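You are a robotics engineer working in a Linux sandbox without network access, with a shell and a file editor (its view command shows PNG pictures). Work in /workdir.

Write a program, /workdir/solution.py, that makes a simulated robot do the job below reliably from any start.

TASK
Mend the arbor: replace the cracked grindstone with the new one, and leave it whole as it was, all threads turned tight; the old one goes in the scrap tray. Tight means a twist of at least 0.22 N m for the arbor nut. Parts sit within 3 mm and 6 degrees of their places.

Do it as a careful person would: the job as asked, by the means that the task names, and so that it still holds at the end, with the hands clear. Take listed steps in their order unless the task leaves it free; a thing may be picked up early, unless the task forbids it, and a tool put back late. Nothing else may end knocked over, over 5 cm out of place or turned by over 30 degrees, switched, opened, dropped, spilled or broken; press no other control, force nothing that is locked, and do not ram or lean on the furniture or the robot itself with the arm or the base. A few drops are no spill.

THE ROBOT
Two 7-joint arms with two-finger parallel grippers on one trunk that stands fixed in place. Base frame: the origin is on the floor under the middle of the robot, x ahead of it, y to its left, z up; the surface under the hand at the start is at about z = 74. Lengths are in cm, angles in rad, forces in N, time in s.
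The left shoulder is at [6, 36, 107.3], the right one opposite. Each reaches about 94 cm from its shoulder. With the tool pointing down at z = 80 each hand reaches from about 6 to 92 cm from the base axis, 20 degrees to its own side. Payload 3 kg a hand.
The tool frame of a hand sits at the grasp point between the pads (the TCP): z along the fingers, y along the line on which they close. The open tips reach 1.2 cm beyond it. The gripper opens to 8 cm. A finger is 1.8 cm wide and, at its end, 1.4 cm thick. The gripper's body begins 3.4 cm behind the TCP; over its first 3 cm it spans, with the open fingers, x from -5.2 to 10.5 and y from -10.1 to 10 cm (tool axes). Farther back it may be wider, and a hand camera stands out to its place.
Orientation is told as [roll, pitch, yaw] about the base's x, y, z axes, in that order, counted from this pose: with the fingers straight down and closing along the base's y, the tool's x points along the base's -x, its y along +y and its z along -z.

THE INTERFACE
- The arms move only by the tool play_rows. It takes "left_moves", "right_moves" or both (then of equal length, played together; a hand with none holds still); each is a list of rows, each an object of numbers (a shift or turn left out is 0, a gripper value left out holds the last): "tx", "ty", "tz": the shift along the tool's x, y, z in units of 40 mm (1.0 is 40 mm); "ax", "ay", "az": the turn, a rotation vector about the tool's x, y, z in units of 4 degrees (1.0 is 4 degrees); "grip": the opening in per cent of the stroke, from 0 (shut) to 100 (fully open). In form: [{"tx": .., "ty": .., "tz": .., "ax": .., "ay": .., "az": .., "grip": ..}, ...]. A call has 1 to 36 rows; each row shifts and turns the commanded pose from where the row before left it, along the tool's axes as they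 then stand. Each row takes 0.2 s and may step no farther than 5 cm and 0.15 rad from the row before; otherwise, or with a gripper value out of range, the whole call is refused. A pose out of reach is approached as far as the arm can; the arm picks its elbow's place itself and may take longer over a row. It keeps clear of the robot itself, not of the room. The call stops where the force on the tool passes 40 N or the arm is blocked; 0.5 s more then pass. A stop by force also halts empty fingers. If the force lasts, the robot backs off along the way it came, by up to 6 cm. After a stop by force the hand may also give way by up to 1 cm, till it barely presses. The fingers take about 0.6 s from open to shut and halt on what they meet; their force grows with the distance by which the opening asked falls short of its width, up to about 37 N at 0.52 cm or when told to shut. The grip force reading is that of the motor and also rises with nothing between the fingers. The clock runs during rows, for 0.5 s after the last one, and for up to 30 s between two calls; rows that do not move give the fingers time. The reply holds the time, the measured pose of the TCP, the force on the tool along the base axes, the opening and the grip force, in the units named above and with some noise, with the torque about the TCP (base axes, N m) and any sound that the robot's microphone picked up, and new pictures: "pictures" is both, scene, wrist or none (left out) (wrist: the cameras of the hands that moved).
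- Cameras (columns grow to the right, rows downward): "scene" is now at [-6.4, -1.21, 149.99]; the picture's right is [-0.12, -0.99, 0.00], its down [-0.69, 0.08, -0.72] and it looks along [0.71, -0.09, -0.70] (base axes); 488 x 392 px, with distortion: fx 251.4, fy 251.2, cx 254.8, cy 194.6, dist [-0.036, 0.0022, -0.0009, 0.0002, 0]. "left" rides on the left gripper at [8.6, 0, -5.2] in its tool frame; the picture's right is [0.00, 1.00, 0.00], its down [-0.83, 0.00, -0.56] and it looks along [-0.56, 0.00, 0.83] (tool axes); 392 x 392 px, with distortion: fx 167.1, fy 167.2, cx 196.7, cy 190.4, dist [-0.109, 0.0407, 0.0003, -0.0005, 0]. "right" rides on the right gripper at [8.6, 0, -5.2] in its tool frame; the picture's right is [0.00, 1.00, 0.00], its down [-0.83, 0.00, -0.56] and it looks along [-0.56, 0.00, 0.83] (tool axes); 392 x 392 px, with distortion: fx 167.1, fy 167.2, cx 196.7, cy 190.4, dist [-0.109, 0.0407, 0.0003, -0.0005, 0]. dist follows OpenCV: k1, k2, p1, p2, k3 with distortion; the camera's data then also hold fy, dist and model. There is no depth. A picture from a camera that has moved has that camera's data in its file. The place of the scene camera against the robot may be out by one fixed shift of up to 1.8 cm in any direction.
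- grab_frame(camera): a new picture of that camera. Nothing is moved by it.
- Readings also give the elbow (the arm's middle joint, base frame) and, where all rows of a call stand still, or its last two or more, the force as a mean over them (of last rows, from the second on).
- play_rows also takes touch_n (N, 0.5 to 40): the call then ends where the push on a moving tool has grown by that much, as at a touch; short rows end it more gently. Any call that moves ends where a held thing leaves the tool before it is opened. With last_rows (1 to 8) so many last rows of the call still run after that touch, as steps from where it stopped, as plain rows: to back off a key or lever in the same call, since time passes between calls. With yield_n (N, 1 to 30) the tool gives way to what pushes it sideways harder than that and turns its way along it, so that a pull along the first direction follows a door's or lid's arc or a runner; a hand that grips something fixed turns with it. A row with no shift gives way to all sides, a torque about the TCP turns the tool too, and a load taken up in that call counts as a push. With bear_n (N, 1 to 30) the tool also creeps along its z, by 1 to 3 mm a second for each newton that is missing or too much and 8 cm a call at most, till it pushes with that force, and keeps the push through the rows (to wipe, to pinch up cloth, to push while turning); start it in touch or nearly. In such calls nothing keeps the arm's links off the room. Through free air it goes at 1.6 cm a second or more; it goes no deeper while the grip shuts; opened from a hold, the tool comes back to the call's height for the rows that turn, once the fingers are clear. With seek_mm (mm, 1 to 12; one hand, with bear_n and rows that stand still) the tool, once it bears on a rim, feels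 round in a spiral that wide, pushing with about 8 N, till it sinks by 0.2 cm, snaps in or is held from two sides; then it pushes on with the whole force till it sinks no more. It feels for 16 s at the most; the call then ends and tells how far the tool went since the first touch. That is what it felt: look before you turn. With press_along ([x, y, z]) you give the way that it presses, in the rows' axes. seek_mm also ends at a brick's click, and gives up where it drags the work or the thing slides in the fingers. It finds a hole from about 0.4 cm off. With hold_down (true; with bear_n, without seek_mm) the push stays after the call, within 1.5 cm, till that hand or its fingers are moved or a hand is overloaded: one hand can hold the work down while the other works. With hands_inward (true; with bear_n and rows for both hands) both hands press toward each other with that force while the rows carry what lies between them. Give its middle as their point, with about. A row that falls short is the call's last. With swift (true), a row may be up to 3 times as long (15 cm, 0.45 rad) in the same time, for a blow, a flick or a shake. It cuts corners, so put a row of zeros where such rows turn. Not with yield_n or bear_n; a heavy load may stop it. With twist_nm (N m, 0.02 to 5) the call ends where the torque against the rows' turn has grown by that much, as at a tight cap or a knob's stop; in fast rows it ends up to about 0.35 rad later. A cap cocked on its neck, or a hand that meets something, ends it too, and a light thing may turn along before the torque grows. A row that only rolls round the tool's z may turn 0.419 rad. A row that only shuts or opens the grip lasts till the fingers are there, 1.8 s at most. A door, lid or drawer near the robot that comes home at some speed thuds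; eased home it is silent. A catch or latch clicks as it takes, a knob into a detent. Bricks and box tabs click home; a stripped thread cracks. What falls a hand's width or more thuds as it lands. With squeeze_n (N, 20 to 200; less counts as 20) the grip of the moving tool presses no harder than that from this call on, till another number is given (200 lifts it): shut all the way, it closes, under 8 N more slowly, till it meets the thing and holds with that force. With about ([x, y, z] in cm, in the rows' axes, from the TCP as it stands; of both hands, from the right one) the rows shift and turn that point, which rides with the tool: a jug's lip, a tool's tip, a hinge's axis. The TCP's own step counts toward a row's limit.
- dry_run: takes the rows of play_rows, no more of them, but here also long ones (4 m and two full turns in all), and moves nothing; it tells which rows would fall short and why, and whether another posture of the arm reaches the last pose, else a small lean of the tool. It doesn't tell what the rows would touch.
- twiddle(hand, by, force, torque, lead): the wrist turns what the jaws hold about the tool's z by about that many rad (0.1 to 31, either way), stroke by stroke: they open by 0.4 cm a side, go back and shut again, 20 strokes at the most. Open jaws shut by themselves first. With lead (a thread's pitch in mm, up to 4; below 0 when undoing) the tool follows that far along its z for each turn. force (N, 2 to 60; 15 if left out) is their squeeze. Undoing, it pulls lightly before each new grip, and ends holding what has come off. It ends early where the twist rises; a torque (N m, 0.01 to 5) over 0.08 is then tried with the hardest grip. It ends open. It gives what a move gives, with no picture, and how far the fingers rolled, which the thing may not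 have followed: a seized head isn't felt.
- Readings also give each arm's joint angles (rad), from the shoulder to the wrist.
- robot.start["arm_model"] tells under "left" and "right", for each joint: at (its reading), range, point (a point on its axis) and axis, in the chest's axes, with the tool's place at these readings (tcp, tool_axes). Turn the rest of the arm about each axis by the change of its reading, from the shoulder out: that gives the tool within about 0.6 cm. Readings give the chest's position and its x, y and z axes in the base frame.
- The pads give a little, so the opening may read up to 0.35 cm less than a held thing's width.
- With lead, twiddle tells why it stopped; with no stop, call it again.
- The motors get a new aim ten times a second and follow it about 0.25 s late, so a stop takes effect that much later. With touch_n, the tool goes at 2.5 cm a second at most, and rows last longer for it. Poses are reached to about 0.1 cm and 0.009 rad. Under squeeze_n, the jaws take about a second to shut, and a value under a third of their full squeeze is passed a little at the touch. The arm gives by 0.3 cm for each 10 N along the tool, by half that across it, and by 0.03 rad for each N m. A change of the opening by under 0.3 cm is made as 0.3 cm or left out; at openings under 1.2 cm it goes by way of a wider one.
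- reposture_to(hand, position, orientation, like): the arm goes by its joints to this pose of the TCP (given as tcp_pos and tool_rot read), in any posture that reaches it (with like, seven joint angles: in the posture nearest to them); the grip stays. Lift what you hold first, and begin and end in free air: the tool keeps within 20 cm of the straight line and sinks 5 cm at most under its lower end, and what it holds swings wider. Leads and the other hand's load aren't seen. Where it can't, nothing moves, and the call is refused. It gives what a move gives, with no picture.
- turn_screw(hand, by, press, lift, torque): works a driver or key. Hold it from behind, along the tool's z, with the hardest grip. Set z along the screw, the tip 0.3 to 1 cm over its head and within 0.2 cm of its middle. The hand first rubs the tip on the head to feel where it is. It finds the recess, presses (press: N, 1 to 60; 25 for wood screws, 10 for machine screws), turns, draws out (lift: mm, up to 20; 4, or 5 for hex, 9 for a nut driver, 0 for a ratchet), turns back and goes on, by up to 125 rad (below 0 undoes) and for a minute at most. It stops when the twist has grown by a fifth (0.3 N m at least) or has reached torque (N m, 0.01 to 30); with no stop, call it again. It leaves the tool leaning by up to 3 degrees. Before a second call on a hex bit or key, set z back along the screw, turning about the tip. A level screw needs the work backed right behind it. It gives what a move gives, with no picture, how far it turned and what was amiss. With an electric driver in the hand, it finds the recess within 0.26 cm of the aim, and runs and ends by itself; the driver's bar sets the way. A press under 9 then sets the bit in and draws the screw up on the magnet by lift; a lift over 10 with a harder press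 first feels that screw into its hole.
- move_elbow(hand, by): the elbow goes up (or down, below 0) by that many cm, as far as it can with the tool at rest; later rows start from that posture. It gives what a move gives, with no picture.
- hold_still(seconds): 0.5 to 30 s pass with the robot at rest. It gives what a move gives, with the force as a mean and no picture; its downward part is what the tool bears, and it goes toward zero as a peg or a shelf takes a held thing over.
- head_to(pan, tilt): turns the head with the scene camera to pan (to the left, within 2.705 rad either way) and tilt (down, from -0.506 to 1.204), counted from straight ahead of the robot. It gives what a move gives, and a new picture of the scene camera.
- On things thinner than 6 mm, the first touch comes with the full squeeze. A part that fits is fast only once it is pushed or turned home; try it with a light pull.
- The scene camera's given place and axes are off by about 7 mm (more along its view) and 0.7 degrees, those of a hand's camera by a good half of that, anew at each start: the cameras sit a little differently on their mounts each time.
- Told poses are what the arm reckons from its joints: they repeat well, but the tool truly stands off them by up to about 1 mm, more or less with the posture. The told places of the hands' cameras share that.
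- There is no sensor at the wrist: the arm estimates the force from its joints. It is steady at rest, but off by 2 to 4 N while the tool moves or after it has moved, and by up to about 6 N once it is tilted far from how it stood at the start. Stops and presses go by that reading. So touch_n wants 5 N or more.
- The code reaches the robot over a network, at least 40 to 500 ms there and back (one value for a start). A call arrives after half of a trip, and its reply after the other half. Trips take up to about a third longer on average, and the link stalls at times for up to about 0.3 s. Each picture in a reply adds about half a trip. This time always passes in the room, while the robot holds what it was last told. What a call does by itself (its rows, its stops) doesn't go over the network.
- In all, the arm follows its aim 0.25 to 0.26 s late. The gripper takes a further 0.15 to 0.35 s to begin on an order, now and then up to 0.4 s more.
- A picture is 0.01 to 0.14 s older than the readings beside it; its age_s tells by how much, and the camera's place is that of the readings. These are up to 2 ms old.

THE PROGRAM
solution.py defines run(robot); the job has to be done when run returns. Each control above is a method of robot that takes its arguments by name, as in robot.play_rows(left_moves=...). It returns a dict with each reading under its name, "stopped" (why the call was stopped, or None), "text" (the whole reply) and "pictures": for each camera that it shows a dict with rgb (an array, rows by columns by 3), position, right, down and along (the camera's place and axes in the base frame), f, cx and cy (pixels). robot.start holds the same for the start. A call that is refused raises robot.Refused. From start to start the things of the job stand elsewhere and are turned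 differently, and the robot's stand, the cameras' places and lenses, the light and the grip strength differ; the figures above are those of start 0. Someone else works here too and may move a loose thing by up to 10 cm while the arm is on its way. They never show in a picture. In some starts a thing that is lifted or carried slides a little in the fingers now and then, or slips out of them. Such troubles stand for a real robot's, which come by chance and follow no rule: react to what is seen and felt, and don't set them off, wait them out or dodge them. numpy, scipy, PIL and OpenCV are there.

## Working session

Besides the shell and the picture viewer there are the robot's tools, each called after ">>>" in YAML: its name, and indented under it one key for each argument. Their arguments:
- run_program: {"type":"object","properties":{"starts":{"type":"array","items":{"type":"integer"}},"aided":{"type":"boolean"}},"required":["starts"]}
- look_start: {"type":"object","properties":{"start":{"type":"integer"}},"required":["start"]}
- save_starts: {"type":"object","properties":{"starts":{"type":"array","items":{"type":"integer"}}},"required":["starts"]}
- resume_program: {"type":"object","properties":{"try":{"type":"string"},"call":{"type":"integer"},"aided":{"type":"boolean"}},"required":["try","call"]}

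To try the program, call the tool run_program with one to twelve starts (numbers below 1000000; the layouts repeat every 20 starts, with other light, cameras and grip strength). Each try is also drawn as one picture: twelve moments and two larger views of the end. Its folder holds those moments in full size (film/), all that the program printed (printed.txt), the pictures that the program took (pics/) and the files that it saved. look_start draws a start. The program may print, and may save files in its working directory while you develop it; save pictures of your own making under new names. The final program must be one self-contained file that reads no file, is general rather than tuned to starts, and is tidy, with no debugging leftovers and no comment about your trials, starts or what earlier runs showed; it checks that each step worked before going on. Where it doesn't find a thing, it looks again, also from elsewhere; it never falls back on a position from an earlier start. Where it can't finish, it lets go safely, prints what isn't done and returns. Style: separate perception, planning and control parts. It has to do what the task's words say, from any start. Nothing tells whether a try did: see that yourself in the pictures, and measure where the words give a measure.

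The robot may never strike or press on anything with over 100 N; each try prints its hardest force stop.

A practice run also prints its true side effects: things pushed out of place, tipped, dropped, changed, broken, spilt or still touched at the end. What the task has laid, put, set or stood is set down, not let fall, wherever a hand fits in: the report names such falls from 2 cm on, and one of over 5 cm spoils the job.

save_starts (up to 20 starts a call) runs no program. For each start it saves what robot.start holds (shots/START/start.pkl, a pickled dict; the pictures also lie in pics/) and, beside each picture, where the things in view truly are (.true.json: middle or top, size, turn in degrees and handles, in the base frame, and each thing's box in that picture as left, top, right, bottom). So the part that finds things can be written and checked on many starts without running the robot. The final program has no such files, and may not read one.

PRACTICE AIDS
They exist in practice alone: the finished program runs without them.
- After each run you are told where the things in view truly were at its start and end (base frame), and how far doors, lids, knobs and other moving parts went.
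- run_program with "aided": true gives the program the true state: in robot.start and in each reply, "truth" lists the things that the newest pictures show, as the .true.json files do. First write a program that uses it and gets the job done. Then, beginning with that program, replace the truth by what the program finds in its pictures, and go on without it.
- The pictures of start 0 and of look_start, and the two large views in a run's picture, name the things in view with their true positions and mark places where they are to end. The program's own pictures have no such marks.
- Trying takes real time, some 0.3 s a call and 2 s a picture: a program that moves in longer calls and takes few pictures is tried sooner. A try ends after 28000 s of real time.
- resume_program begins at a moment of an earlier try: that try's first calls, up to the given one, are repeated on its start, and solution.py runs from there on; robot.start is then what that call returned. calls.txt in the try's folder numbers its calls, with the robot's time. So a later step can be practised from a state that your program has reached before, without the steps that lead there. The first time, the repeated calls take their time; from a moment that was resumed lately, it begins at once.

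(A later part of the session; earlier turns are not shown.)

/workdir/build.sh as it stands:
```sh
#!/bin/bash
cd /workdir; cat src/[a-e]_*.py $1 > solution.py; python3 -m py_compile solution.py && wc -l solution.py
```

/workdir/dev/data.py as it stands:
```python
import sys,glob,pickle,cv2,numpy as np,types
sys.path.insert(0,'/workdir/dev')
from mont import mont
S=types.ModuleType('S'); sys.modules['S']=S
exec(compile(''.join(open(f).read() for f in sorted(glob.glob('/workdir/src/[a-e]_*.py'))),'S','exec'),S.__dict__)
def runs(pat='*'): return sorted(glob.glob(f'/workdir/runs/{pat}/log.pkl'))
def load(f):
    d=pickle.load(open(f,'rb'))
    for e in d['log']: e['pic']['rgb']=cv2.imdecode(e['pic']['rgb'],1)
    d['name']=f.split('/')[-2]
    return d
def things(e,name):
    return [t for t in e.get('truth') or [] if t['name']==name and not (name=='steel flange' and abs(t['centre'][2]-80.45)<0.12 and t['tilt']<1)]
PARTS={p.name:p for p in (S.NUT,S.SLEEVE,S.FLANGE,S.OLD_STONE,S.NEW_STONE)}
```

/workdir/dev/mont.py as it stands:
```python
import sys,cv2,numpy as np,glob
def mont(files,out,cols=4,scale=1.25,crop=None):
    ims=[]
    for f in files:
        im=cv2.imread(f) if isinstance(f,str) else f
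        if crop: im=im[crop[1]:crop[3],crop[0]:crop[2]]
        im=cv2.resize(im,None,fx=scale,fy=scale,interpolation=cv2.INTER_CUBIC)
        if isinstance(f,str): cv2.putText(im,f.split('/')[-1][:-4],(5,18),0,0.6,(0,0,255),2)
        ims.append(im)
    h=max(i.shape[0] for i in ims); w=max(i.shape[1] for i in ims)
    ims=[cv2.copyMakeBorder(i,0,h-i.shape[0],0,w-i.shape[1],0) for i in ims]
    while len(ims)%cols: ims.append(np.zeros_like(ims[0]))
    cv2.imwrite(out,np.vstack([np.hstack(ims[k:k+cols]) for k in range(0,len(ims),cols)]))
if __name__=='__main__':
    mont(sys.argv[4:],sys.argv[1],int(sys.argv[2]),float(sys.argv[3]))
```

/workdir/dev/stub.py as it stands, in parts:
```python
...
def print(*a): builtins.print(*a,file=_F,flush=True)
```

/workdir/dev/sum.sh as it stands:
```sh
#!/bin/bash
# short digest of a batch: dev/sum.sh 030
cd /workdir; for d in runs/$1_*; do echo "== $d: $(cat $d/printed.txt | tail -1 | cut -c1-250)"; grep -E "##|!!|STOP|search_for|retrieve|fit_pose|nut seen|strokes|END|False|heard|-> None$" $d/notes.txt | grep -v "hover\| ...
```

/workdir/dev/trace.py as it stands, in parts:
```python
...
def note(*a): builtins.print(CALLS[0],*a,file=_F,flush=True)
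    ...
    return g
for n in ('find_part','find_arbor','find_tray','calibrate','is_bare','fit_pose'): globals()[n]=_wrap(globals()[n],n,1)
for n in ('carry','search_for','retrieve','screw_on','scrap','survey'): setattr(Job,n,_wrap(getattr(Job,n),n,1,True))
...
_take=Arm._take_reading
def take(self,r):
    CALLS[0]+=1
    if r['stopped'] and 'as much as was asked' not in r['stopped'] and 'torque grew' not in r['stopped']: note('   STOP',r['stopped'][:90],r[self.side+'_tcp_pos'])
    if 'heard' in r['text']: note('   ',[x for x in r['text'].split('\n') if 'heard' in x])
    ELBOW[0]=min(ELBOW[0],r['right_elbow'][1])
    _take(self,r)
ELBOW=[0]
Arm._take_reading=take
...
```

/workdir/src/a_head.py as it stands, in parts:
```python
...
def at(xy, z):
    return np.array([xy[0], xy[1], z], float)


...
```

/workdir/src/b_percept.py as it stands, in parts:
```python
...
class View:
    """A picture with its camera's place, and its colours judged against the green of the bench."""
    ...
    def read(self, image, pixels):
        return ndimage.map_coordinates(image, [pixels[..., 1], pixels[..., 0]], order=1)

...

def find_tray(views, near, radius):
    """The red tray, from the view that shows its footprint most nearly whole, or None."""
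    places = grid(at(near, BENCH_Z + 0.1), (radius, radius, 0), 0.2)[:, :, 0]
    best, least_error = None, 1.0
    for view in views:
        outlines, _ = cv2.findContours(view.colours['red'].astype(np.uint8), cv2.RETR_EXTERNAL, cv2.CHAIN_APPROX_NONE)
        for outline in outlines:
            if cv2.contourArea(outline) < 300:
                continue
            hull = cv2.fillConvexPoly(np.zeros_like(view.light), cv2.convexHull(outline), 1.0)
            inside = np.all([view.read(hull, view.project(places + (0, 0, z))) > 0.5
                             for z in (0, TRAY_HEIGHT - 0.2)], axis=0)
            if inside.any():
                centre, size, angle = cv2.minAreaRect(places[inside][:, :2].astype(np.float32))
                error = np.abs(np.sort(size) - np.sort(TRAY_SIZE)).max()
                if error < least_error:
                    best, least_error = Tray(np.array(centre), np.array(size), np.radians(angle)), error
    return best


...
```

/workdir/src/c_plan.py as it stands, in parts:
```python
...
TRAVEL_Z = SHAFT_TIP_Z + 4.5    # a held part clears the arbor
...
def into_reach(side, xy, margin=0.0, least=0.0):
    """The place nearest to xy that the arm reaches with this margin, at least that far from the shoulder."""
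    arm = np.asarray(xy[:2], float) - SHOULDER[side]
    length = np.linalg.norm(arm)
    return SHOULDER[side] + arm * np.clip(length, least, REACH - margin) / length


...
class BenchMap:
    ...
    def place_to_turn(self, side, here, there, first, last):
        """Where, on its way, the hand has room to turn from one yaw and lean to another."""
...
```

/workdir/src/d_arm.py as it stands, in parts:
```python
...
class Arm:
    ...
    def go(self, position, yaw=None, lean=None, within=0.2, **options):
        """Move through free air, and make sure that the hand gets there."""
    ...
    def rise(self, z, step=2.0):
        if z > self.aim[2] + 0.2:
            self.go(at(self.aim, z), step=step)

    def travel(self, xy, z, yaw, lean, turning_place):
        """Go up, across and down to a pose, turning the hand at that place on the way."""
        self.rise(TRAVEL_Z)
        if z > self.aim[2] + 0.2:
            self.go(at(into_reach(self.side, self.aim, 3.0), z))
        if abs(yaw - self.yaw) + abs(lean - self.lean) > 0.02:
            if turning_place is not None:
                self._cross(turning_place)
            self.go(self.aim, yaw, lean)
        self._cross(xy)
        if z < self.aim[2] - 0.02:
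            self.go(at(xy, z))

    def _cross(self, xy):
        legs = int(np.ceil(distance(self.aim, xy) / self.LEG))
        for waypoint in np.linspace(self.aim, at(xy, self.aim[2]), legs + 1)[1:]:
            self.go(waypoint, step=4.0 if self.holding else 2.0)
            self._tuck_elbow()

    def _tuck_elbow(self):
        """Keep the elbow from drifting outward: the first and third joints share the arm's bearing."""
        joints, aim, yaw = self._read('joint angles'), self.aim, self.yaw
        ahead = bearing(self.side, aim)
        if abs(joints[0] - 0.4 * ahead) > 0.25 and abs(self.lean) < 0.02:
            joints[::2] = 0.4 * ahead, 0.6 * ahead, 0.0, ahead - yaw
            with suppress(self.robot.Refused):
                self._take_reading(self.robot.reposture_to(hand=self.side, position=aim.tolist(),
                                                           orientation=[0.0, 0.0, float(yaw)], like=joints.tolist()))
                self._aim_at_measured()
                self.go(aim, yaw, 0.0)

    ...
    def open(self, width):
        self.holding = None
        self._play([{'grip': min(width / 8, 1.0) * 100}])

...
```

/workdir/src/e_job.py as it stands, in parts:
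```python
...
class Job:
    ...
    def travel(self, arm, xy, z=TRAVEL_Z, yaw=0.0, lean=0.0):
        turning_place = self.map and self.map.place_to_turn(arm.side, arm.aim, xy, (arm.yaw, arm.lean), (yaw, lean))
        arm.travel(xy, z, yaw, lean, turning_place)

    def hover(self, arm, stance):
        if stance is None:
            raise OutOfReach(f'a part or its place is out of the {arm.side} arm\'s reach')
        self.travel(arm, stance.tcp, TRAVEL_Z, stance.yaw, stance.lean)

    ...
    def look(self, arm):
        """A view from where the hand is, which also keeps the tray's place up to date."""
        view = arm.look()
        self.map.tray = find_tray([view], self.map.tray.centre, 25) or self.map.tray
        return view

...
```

```bash
cd /workdir && dev/sum.sh 033; grep -n "rel\b" runs/033_start*/notes.txt | grep -v "##" | cut -c1-150
```

```text
== runs/033_start25: The arbor is mended.
166 !! Slipped  in lift_off [('right', array([ 46.57, -11.05,  89.28]), 3.73, 'stopped in row 9 (right hand): the held thing left the tool; the commanded pose is now the 
347    nut seen (array([ 46.44, -11.01,  85.66]), 0.6444390416145325) [(86.4, -138.0)]
365 strokes .2.2 .2.2 .2.2 .2.2 .2.2 .2.2 .2.2 .2.2 .2.2 .2.2 .2.2 .2.2 .2.2 .2.2 F1.9 F0.1 .2.2 .2.2
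365 END 703.7 elbow [-37.8] cpu 6.354476553
== runs/033_start27: The arbor is mended.
208    find_part steel flange [57.23  8.88 74.  ] 1.50 -> None
208    take_level right steel flange [57.23  8.88 74.  ] Stance[57.23  8.88 75.4 ] yaw 0.0 lean 0.00 open 5.6 room 1.8 -> False
264 !! Slipped  in take_level [('right', array([ 55.53, -26.97,  84.89]), 0.0, 'stopped in row 5 (right hand): the held thing left the tool; the commanded pose is now the
370    nut seen (array([ 66.61, -16.06,  85.66]), 0.6399679183959961) [(86.4, -141.0)]
388 strokes .2.2 .2.2 .2.2 .2.2 .2.2 .2.2 .2.2 .2.2 .2.2 .2.2 .2.2 .2.2 .2.2 .2.2 F1.7 F0.2 .2.2 .2.2
388 END 832.3 elbow [-38.41] cpu 6.77095072
== runs/033_start32: The arbor is mended.
118     ['heard: thud']
121    find_tray [61.65  6.32] 25 -> None
121    find_part arbor nut [ 60.64 -21.84  74.  ] 14 -> None
121 > search_for right arbor nut
129    find_tray [61.65  6.32] 25 -> None
131    find_tray [61.65  6.32] 25 -> None
133    find_tray [61.65  6.32] 25 -> None
137    fit_pose arbor nut [ 64.05 -18.95  75.19] -> [[ 63.68 -19.01  75.72],[0.96 0.27 0.02]]
137 > retrieve right arbor nut [ 63.68 -19.01  75.72] [0.96 0.27 0.02]
143    close_on arbor nut False gap 3.35 -> True
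179 !! Slipped  in lift_off [('right', array([ 71.4 , -10.8 ,  89.26]), 0.0, 'stopped in row 6 (right hand): the held thing left the tool; the commanded pose is now the m
402    nut seen (array([ 71.55, -10.95,  85.67]), 0.6041072010993958) [(86.4, -154.0)]
420 strokes .2.2 .2.2 .2.2 .2.2 .2.2 .2.2 .2.2 .2.2 .2.2 .2.2 .2.2 .2.2 .2.2 .2.2 F1.9 F0.8 F0.5 .2.2
420 END 814.9 elbow [-36.82] cpu 10.491347244
== runs/033_start33: Stopped: the left arm does not reach [ 80.4  10.7 110. ]. Not done: lay the cracked grindstone in the scrap tray; put on the new grindstone; put on the steel flange; put on the spacer sleeve; put on the arbor nut and turn it tight; see that the crack
181    find_part cracked grindstone [81.24 10.57 74.4 ] 5 -> None
183    find_part cracked grindstone [81.15 10.52 74.4 ] 5 -> None
185    find_part cracked grindstone [81.13 10.53 74.4 ] 5 -> None
187    find_part cracked grindstone [81.27 10.55 74.4 ] 5 -> None
189    find_part cracked grindstone [81.18 10.53 74.4 ] 5 -> None
189    is_scrapped -> False
223 !! Trouble the left arm does not reach [ 80.4  10.7 110. ] in scrap [('right', array([ 50.01, -29.91, 110.03]), 6.63, None), ('left', array([ 78.81,  11.33, 109.87]),
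225 strokes
225 END 425.2 elbow [-35.69] cpu 5.715295262
== runs/033_start38: The arbor is mended.
339    nut seen (array([ 56.49, -16.04,  85.62]), 0.5908898115158081) [(86.4, -143.0)]
358 strokes .2.2 .2.2 .2.2 .2.2 .2.2 .2.2 .2.2 .2.2 F0.2 .2.2 .2.2 .2.2 .2.2 .2.2 .2.2 F1.6 F0.2 F0.3 .2.2
358 END 696.0 elbow [-39.79] cpu 6.371827389
== runs/033_start40: The arbor is mended.
156 !! Slipped  in lay [('right', array([ 67.99, -34.1 ,  79.4 ]), 2.67, 'stopped in row 8 (right hand): the held thing left the tool; the commanded pose is now the measu
160    find_tray [73.14 12.32] 25 -> None
202    find_part cracked grindstone [73.19 12.16 74.4 ] 5 -> None
204    find_part cracked grindstone [73.12 12.21 74.4 ] 5 -> None
206    find_part cracked grindstone [73.12 12.21 74.4 ] 5 -> None
210    find_part cracked grindstone [73.14 12.07 74.4 ] 5 -> None
214    find_part cracked grindstone [73.12 12.07 74.4 ] 5 -> None
214    is_scrapped -> False
327    find_part arbor nut [60.41  0.   74.  ] 1.50 -> None
327    take_level right arbor nut [60.41  0.   74.  ] Stance[60.41  0.   75.4 ] yaw 0.0 lean 0.00 open 5.2 room 2.9 -> False
436    nut seen (array([ 71.47, -11.03,  85.68]), 0.6889153122901917) [(86.4, -8.0)]
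457 strokes .2.2 .2.2 .2.2 .2.2 .2.2 .2.2 .2.2 .2.2 .2.2 .2.2 .2.2 .2.2 .2.2 .2.2 F1.0 F0.2 .2.2 .2.2
457 END 835.8 elbow [-36.91] cpu 7.092127271
runs/033_start25/notes.txt:52:208    rel [ 0.01  0.01 83.57] [(74.7, -63.0)]
runs/033_start25/notes.txt:60:227    rel [-0.01  0.   84.79] [(74.7, -63.0)]
runs/033_start25/notes.txt:68:245    rel [-0.    0.01 85.66] [(74.7, -63.0)]
runs/033_start25/notes.txt:79:263    rel [-0.02  0.03 88.35] [(87.2, -64.0)]
runs/033_start27/notes.txt:49:201    rel [ 0.02 -0.   83.64] [(74.7, -65.0)]
runs/033_start27/notes.txt:63:230    rel [ 0.09  0.05 84.75] [(74.7, -65.0)]
runs/033_start27/notes.txt:71:251    rel [ 0.05  0.02 85.72] [(74.7, -65.0)]
runs/033_start27/notes.txt:90:286    rel [-0.02 -0.03 87.97] [(87.2, -66.0)]
runs/033_start32/notes.txt:86:263    rel [ 0.01  0.07 84.19] []
runs/033_start32/notes.txt:94:283    rel [-0.08 -0.02 84.85] []
runs/033_start32/notes.txt:102:300    rel [ 0.02  0.   85.78] []
runs/033_start32/notes.txt:113:318    rel [-0.09 -0.04 87.93] [(87.2, -83.0)]
runs/033_start38/notes.txt:49:195    rel [ 0.03 -0.06 83.62] [(74.7, -64.0)]
runs/033_start38/notes.txt:57:214    rel [ 0.05  0.03 84.8 ] [(74.7, -64.0)]
runs/033_start38/notes.txt:65:230    rel [ 0.15  0.06 85.75] [(74.7, -64.0)]
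runs/033_start38/notes.txt:76:250    rel [-0.06 -0.08 87.85] [(87.2, -68.0)]
runs/033_start40/notes.txt:87:283    rel [ 0.04 -0.01 83.65] [(74.7, 62.0)]
runs/033_start40/notes.txt:95:303    rel [ 0.03  0.05 84.91] [(74.7, 62.0)]
runs/033_start40/notes.txt:103:321    rel [ 0.12  0.01 85.64] [(74.7, 62.0)]
runs/033_start40/notes.txt:119:352    rel [ 0.03  0.03 87.9 ] [(87.2, 66.0)]
```

```bash
cd /workdir && python - <<'E'
p='src/d_arm.py'; s=open(p).read()
a=s.index('        self.rise(TRAVEL_Z)\n        if z > self.aim[2] + 0.2:\n            self.go(at(into_reach')
b=s.index('    def _tuck_elbow')
s=s[:a]+'''        self.rise(TRAVEL_Z)
        level = max(z, self.aim[2])
        if level > self.aim[2] + 0.2:
            self._cross(self.aim, level)
        if abs(yaw - self.yaw) + abs(lean - self.lean) > 0.02:
            self._cross(turning_place, level)
            self.go(self.aim, yaw, lean)
        self._cross(xy, level)
        if np.linalg.norm(self.aim - at(xy, z)) > 0.02:
            self.go(at(xy, z))

    def _cross(self, xy, z):
        """Go to a place leg by leg; high up, where the arm reaches less far, only as near to it as it gets."""
        end = at(into_reach(self.side, xy, 3.0) if z > TRAVEL_Z + 6 else xy, z)
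        legs = int(np.ceil(np.linalg.norm(end - self.aim) / self.LEG))
        for waypoint in np.linspace(self.aim, end, legs + 1)[1:]:
            self.go(waypoint, step=4.0 if self.holding else 2.0)
            self._tuck_elbow()

'''+s[b:]
open(p,'w').write(s)
p='src/e_job.py'; s=open(p).read()
old=s[s.index('        turning_place = self.map and'):s.index('    def hover(self')]
s=s.replace(old,'''        turn = (arm.yaw, arm.lean), (yaw, lean)
        arm.travel(xy, z, yaw, lean, self.map.place_to_turn(arm.side, arm.aim, xy, *turn) if self.map else arm.aim)

''')
open(p,'w').write(s)
E
./build.sh dev/trace.py; sed -n 25,62p runs/033_start32/notes.txt | cut -c1-200
```

```text
1203 solution.py
137    find_tray [61.81  5.97] 25 -> Tray[62.01  5.58][12.01 11.19]
137    de 1.31 [ 63.68 -19.01   0.01   1.55   0.27]
137    fit_pose arbor nut [ 64.05 -18.95  75.19] -> [[ 63.68 -19.01  75.72],[0.96 0.27 0.02]]
137 > retrieve right arbor nut [ 63.68 -19.01  75.72] [0.96 0.27 0.02]
139    hover right Stance[ 63.68 -19.01  76.02] yaw 0.2 lean 0.42 open 4.8 room 3.9 -> None
142    lower 76.02 -> 0.08
143    close_on arbor nut False gap 3.35 -> True
146    hover right Stance[ 60.55 -21.95  75.4 ] yaw 0.0 lean 0.00 open 4.4 room 6.2 -> None
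147    is_bare [ 60.55 -21.95  74.  ] 2.70 -> True
148    hover right Stance[ 60.55 -21.95  75.5 ] yaw 0.0 lean -0.42 open 4.8 room 2.2 -> None
150    lower 76.70 -> -0.75
154    hover right Stance[ 60.55 -21.95  75.4 ] yaw 0.0 lean 0.00 open 5.2 room 6.2 -> None
157    lower 80.40 -> 0.11
158    find_part arbor nut [ 60.55 -21.95  74.  ] 1.50 -> [ 60.82 -22.06  74.  ]
162    lower 75.40 -> 0.01
164    take_level right arbor nut [ 60.55 -21.95  74.  ] Stance[ 60.55 -21.95  75.4 ] yaw 0.0 lean 0.00 open 5.2 room 6.2 -> True
165    hover right Stance[ 60.55 -21.95  75.4 ] yaw 0.0 lean 0.00 open 4.4 room 6.2 -> None
166    is_bare [ 60.55 -21.95  74.  ] 2.70 -> True
169    lower 75.40 -> 0.02
172    find_part arbor nut [ 60.55 -21.95  74.  ] 4 -> [ 60.52 -21.96  74.  ]
172    lay right arbor nut [ 60.55 -21.95  74.  ] -> True
172 > carry right spacer sleeve fn
177    lower 85.70 -> -0.03
179    STOP stopped in row 6 (right hand): the held thing left the tool; the commanded pose is now the [71.4, -10.8, 89.26]
179 !! Slipped  in lift_off [('right', array([ 71.4 , -10.8 ,  89.26]), 0.0, 'stopped in row 6 (right hand): the held thing left the tool; the commanded pose is now the measured one'), ('left', array(
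186    lower 85.70 -> 0.02
188    lift_off spacer sleeve -> True
189    hover right Stance[ 71.55 -26.45  75.4 ] yaw 0.0 lean 0.00 open 3.2 room 2.7 -> None
190    is_bare [ 71.55 -26.45  74.  ] 2.10 -> True
193    lower 75.40 -> 0.01
196    find_part spacer sleeve [ 71.55 -26.45  74.  ] 4 -> [ 71.71 -26.48  74.  ]
196    lay right spacer sleeve [ 71.55 -26.45  74.  ] -> True
196 > carry right steel flange fn
201    lower 84.80 -> -0.03
203    lift_off steel flange -> True
205    hover right Stance[ 64.05 -30.45  75.4 ] yaw 0.0 lean 0.00 open 4.8 room 3.1 -> None
206    is_bare [ 64.05 -30.45  74.  ] 2.90 -> True
209    lower 75.40 -> -0.01
```

```bash
cd /workdir && python - <<'E'
import sys; sys.path.insert(0,'/workdir/dev')
from data import *
R=[]
for f in runs('033*')+runs('030*'):
    d=load(f)
    for e in d['log']:
        t=things(e,'scrap tray') or things(e,'arbor tray')
        if not t: continue
        c=np.array((t[0].get('centre') or t[0].get('top'))[:2])
        tr=S.find_tray([S.View(e['pic'],e['mount'])],c,25)
        if tr: R.append((np.abs(np.sort(tr.size)-[12,13]).max(),np.linalg.norm(tr.centre-c),e['mount'] is not None))
R=np.array(R)
for lo,hi in ((0,.2),(.2,.3),(.3,.4),(.4,.5),(.5,.6),(.6,.8),(.8,1)):
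    m=(R[:,0]>=lo)&(R[:,0]<hi)&(R[:,2]>0)
    if m.any(): print(lo,hi,m.sum(),R[m,1].mean().round(2),R[m,1].max().round(2))
print(R[R[:,2]==0].round(2).tolist())
E
```

```text
0 0.2 53 0.19 0.45
0.2 0.3 28 0.24 0.65
0.3 0.4 15 0.35 0.78
0.4 0.5 4 0.43 0.82
0.5 0.6 4 0.54 0.82
0.6 0.8 1 0.09 0.09
0.8 1 1 0.35 0.35
[[0.41, 0.33, 0.0], [0.37, 0.34, 0.0], [0.47, 0.47, 0.0], [0.74, 0.87, 0.0], [0.6, 0.6, 0.0], [0.41, 0.44, 0.0], [0.53, 0.57, 0.0], [0.64, 0.53, 0.0], [0.64, 0.53, 0.0], [0.77, 0.58, 0.0], [0.85, 0.67, 0.0], [0.09, 0.79, 0.0], [0.16, 0.76, 0.0], [0.13, 0.79, 0.0], [0.16, 0.69, 0.0], [0.39, 0.89, 0.0], [0.15, 0.45, 0.0], [0.17, 0.44, 0.0], [0.11, 0.41, 0.0], [0.41, 0.15, 0.0], [0.19, 0.32, 0.0], [0.14, 0.39, 0.0], [0.14, 0.38, 0.0], [0.26, 0.36, 0.0], [0.14, 0.3, 0.0], [0.21, 0.31, 0.0], [0.16, 0.08, 0.0], [0.17, 0.08, 0.0], [0.46, 0.14, 0.0], [0.43, 0.26, 0.0], [0.86, 0.31, 0.0], [0.39, 0.38, 0.0], [0.43, 0.41, 0.0], [0.61, 0.79, 0.0], [0.75, 0.95, 0.0], [0.66, 0.93, 0.0], [0.55, 0.71, 0.0], [0.73, 0.98, 0.0], [0.17, 0.11, 0.0], [0.16, 0.14, 0.0], [0.45, 0.1, 0.0], [0.2, 0.41, 0.0], [0.18, 0.41, 0.0], [0.26, 0.18, 0.0], [0.22, 0.5, 0.0], [0.29, 0.17, 0.0], [0.25, 0.19, 0.0], [0.17, 0.19, 0.0], [0.26, 0.45, 0.0], [0.26, 0.45, 0.0], [0.17, 0.29, 0.0], [0.61, 0.74, 0.0], [0.08, 0.54, 0.0], [0.09, 0.27, 0.0], [0.22, 0.36, 0.0], [0.13, 0.33, 0.0], [0.31, 0.34, 0.0], [0.26, 0.36, 0.0], [0.31, 0.38, 0.0], [0.63, 0.55, 0.0], [0.38, 0.46, 0.0], [0.25, 0.35, 0.0], [0.26, 0.38, 0.0], [0.31, 0.31, 0.0], [0.34, 0.35, 0.0], [0.43, 0.41, 0.0], [0.95, 0.75, 0.0], [0.6, 1.04, 0.0], [0.45, 0.68, 0.0], [0.42, 0.36, 0.0], [0.54, 0.64, 0.0], [0.32, 0.73, 0.0], [0.32, 0.73, 0.0], [0.41, 0.84, 0.0], [0.44, 0.88, 0.0], [0.38, 0.82, 0.0], [0.84, 0.48, 0.0], [0.17, 0.89, 0.0], [0.18, 0.87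, 0.0], [0.22, 1.0, 0.0], [0.14, 0.79, 0.0], [0.22, 1.03, 0.0], [0.39, 0.75, 0.0], [0.42, 0.61, 0.0], [0.45, 0.59, 0.0], [0.62, 1.14, 0.0], [0.12, 0.23, 0.0], [0.14, 0.22, 0.0], [0.33, 0.15, 0.0], [0.57, 0.58, 0.0], [0.28, 0.25, 0.0]]
```

```bash
cd /workdir && python - <<'E'
p='src/b_percept.py'; s=open(p).read()
s=s.replace('def find_tray(views, near, radius):','def find_tray(views, near, radius, tolerance=1.0):').replace('best, least_error = None, 1.0','best, least_error = None, tolerance')
open(p,'w').write(s)
p='src/e_job.py'; s=open(p).read()
s=s.replace("self.map.tray = find_tray([view], self.map.tray.centre, 25) or self.map.tray","self.map.tray = find_tray([view], self.map.tray.centre, 25, tolerance=0.5) or self.map.tray")
open(p,'w').write(s)
p='dev/trace.py'; s=open(p).read()
s=s.replace("for n in ('find_part','find_arbor','find_tray',","for n in ('find_part','find_arbor',")
s=s.replace("    _take(self,r)\n","""    h=self.holding
    try: _take(self,r)
    except Slipped as e:
        e.told=1; note('!! slip',h.name,self.position-at(JOB.axis,74),'gap',self.gap,[f.name for f in traceback.extract_stack()[-7:-2]]); raise
""")
open(p,'w').write(s)
E
cat > dev/sum.sh <<'E'
#!/bin/bash
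# short digest of a batch: dev/sum.sh 030
cd /workdir; for d in runs/$1_*; do echo "== $d: $(cat $d/printed.txt | tail -1 | cut -c1-120)"; grep -E "##|!!|STOP|search_for|retrieve|fit_pose|strokes|END|False$|heard" $d/notes.txt | grep -v "hover\|seek ->\|it sank and bears\|left the tool; the commanded pose is now the \[" | sed 's/\(\.2\.2 \)\{3,\}/... /g' | cut -c1-${2:-150}; done
E
./build.sh dev/trace.py
```

```text
1206 solution.py
```

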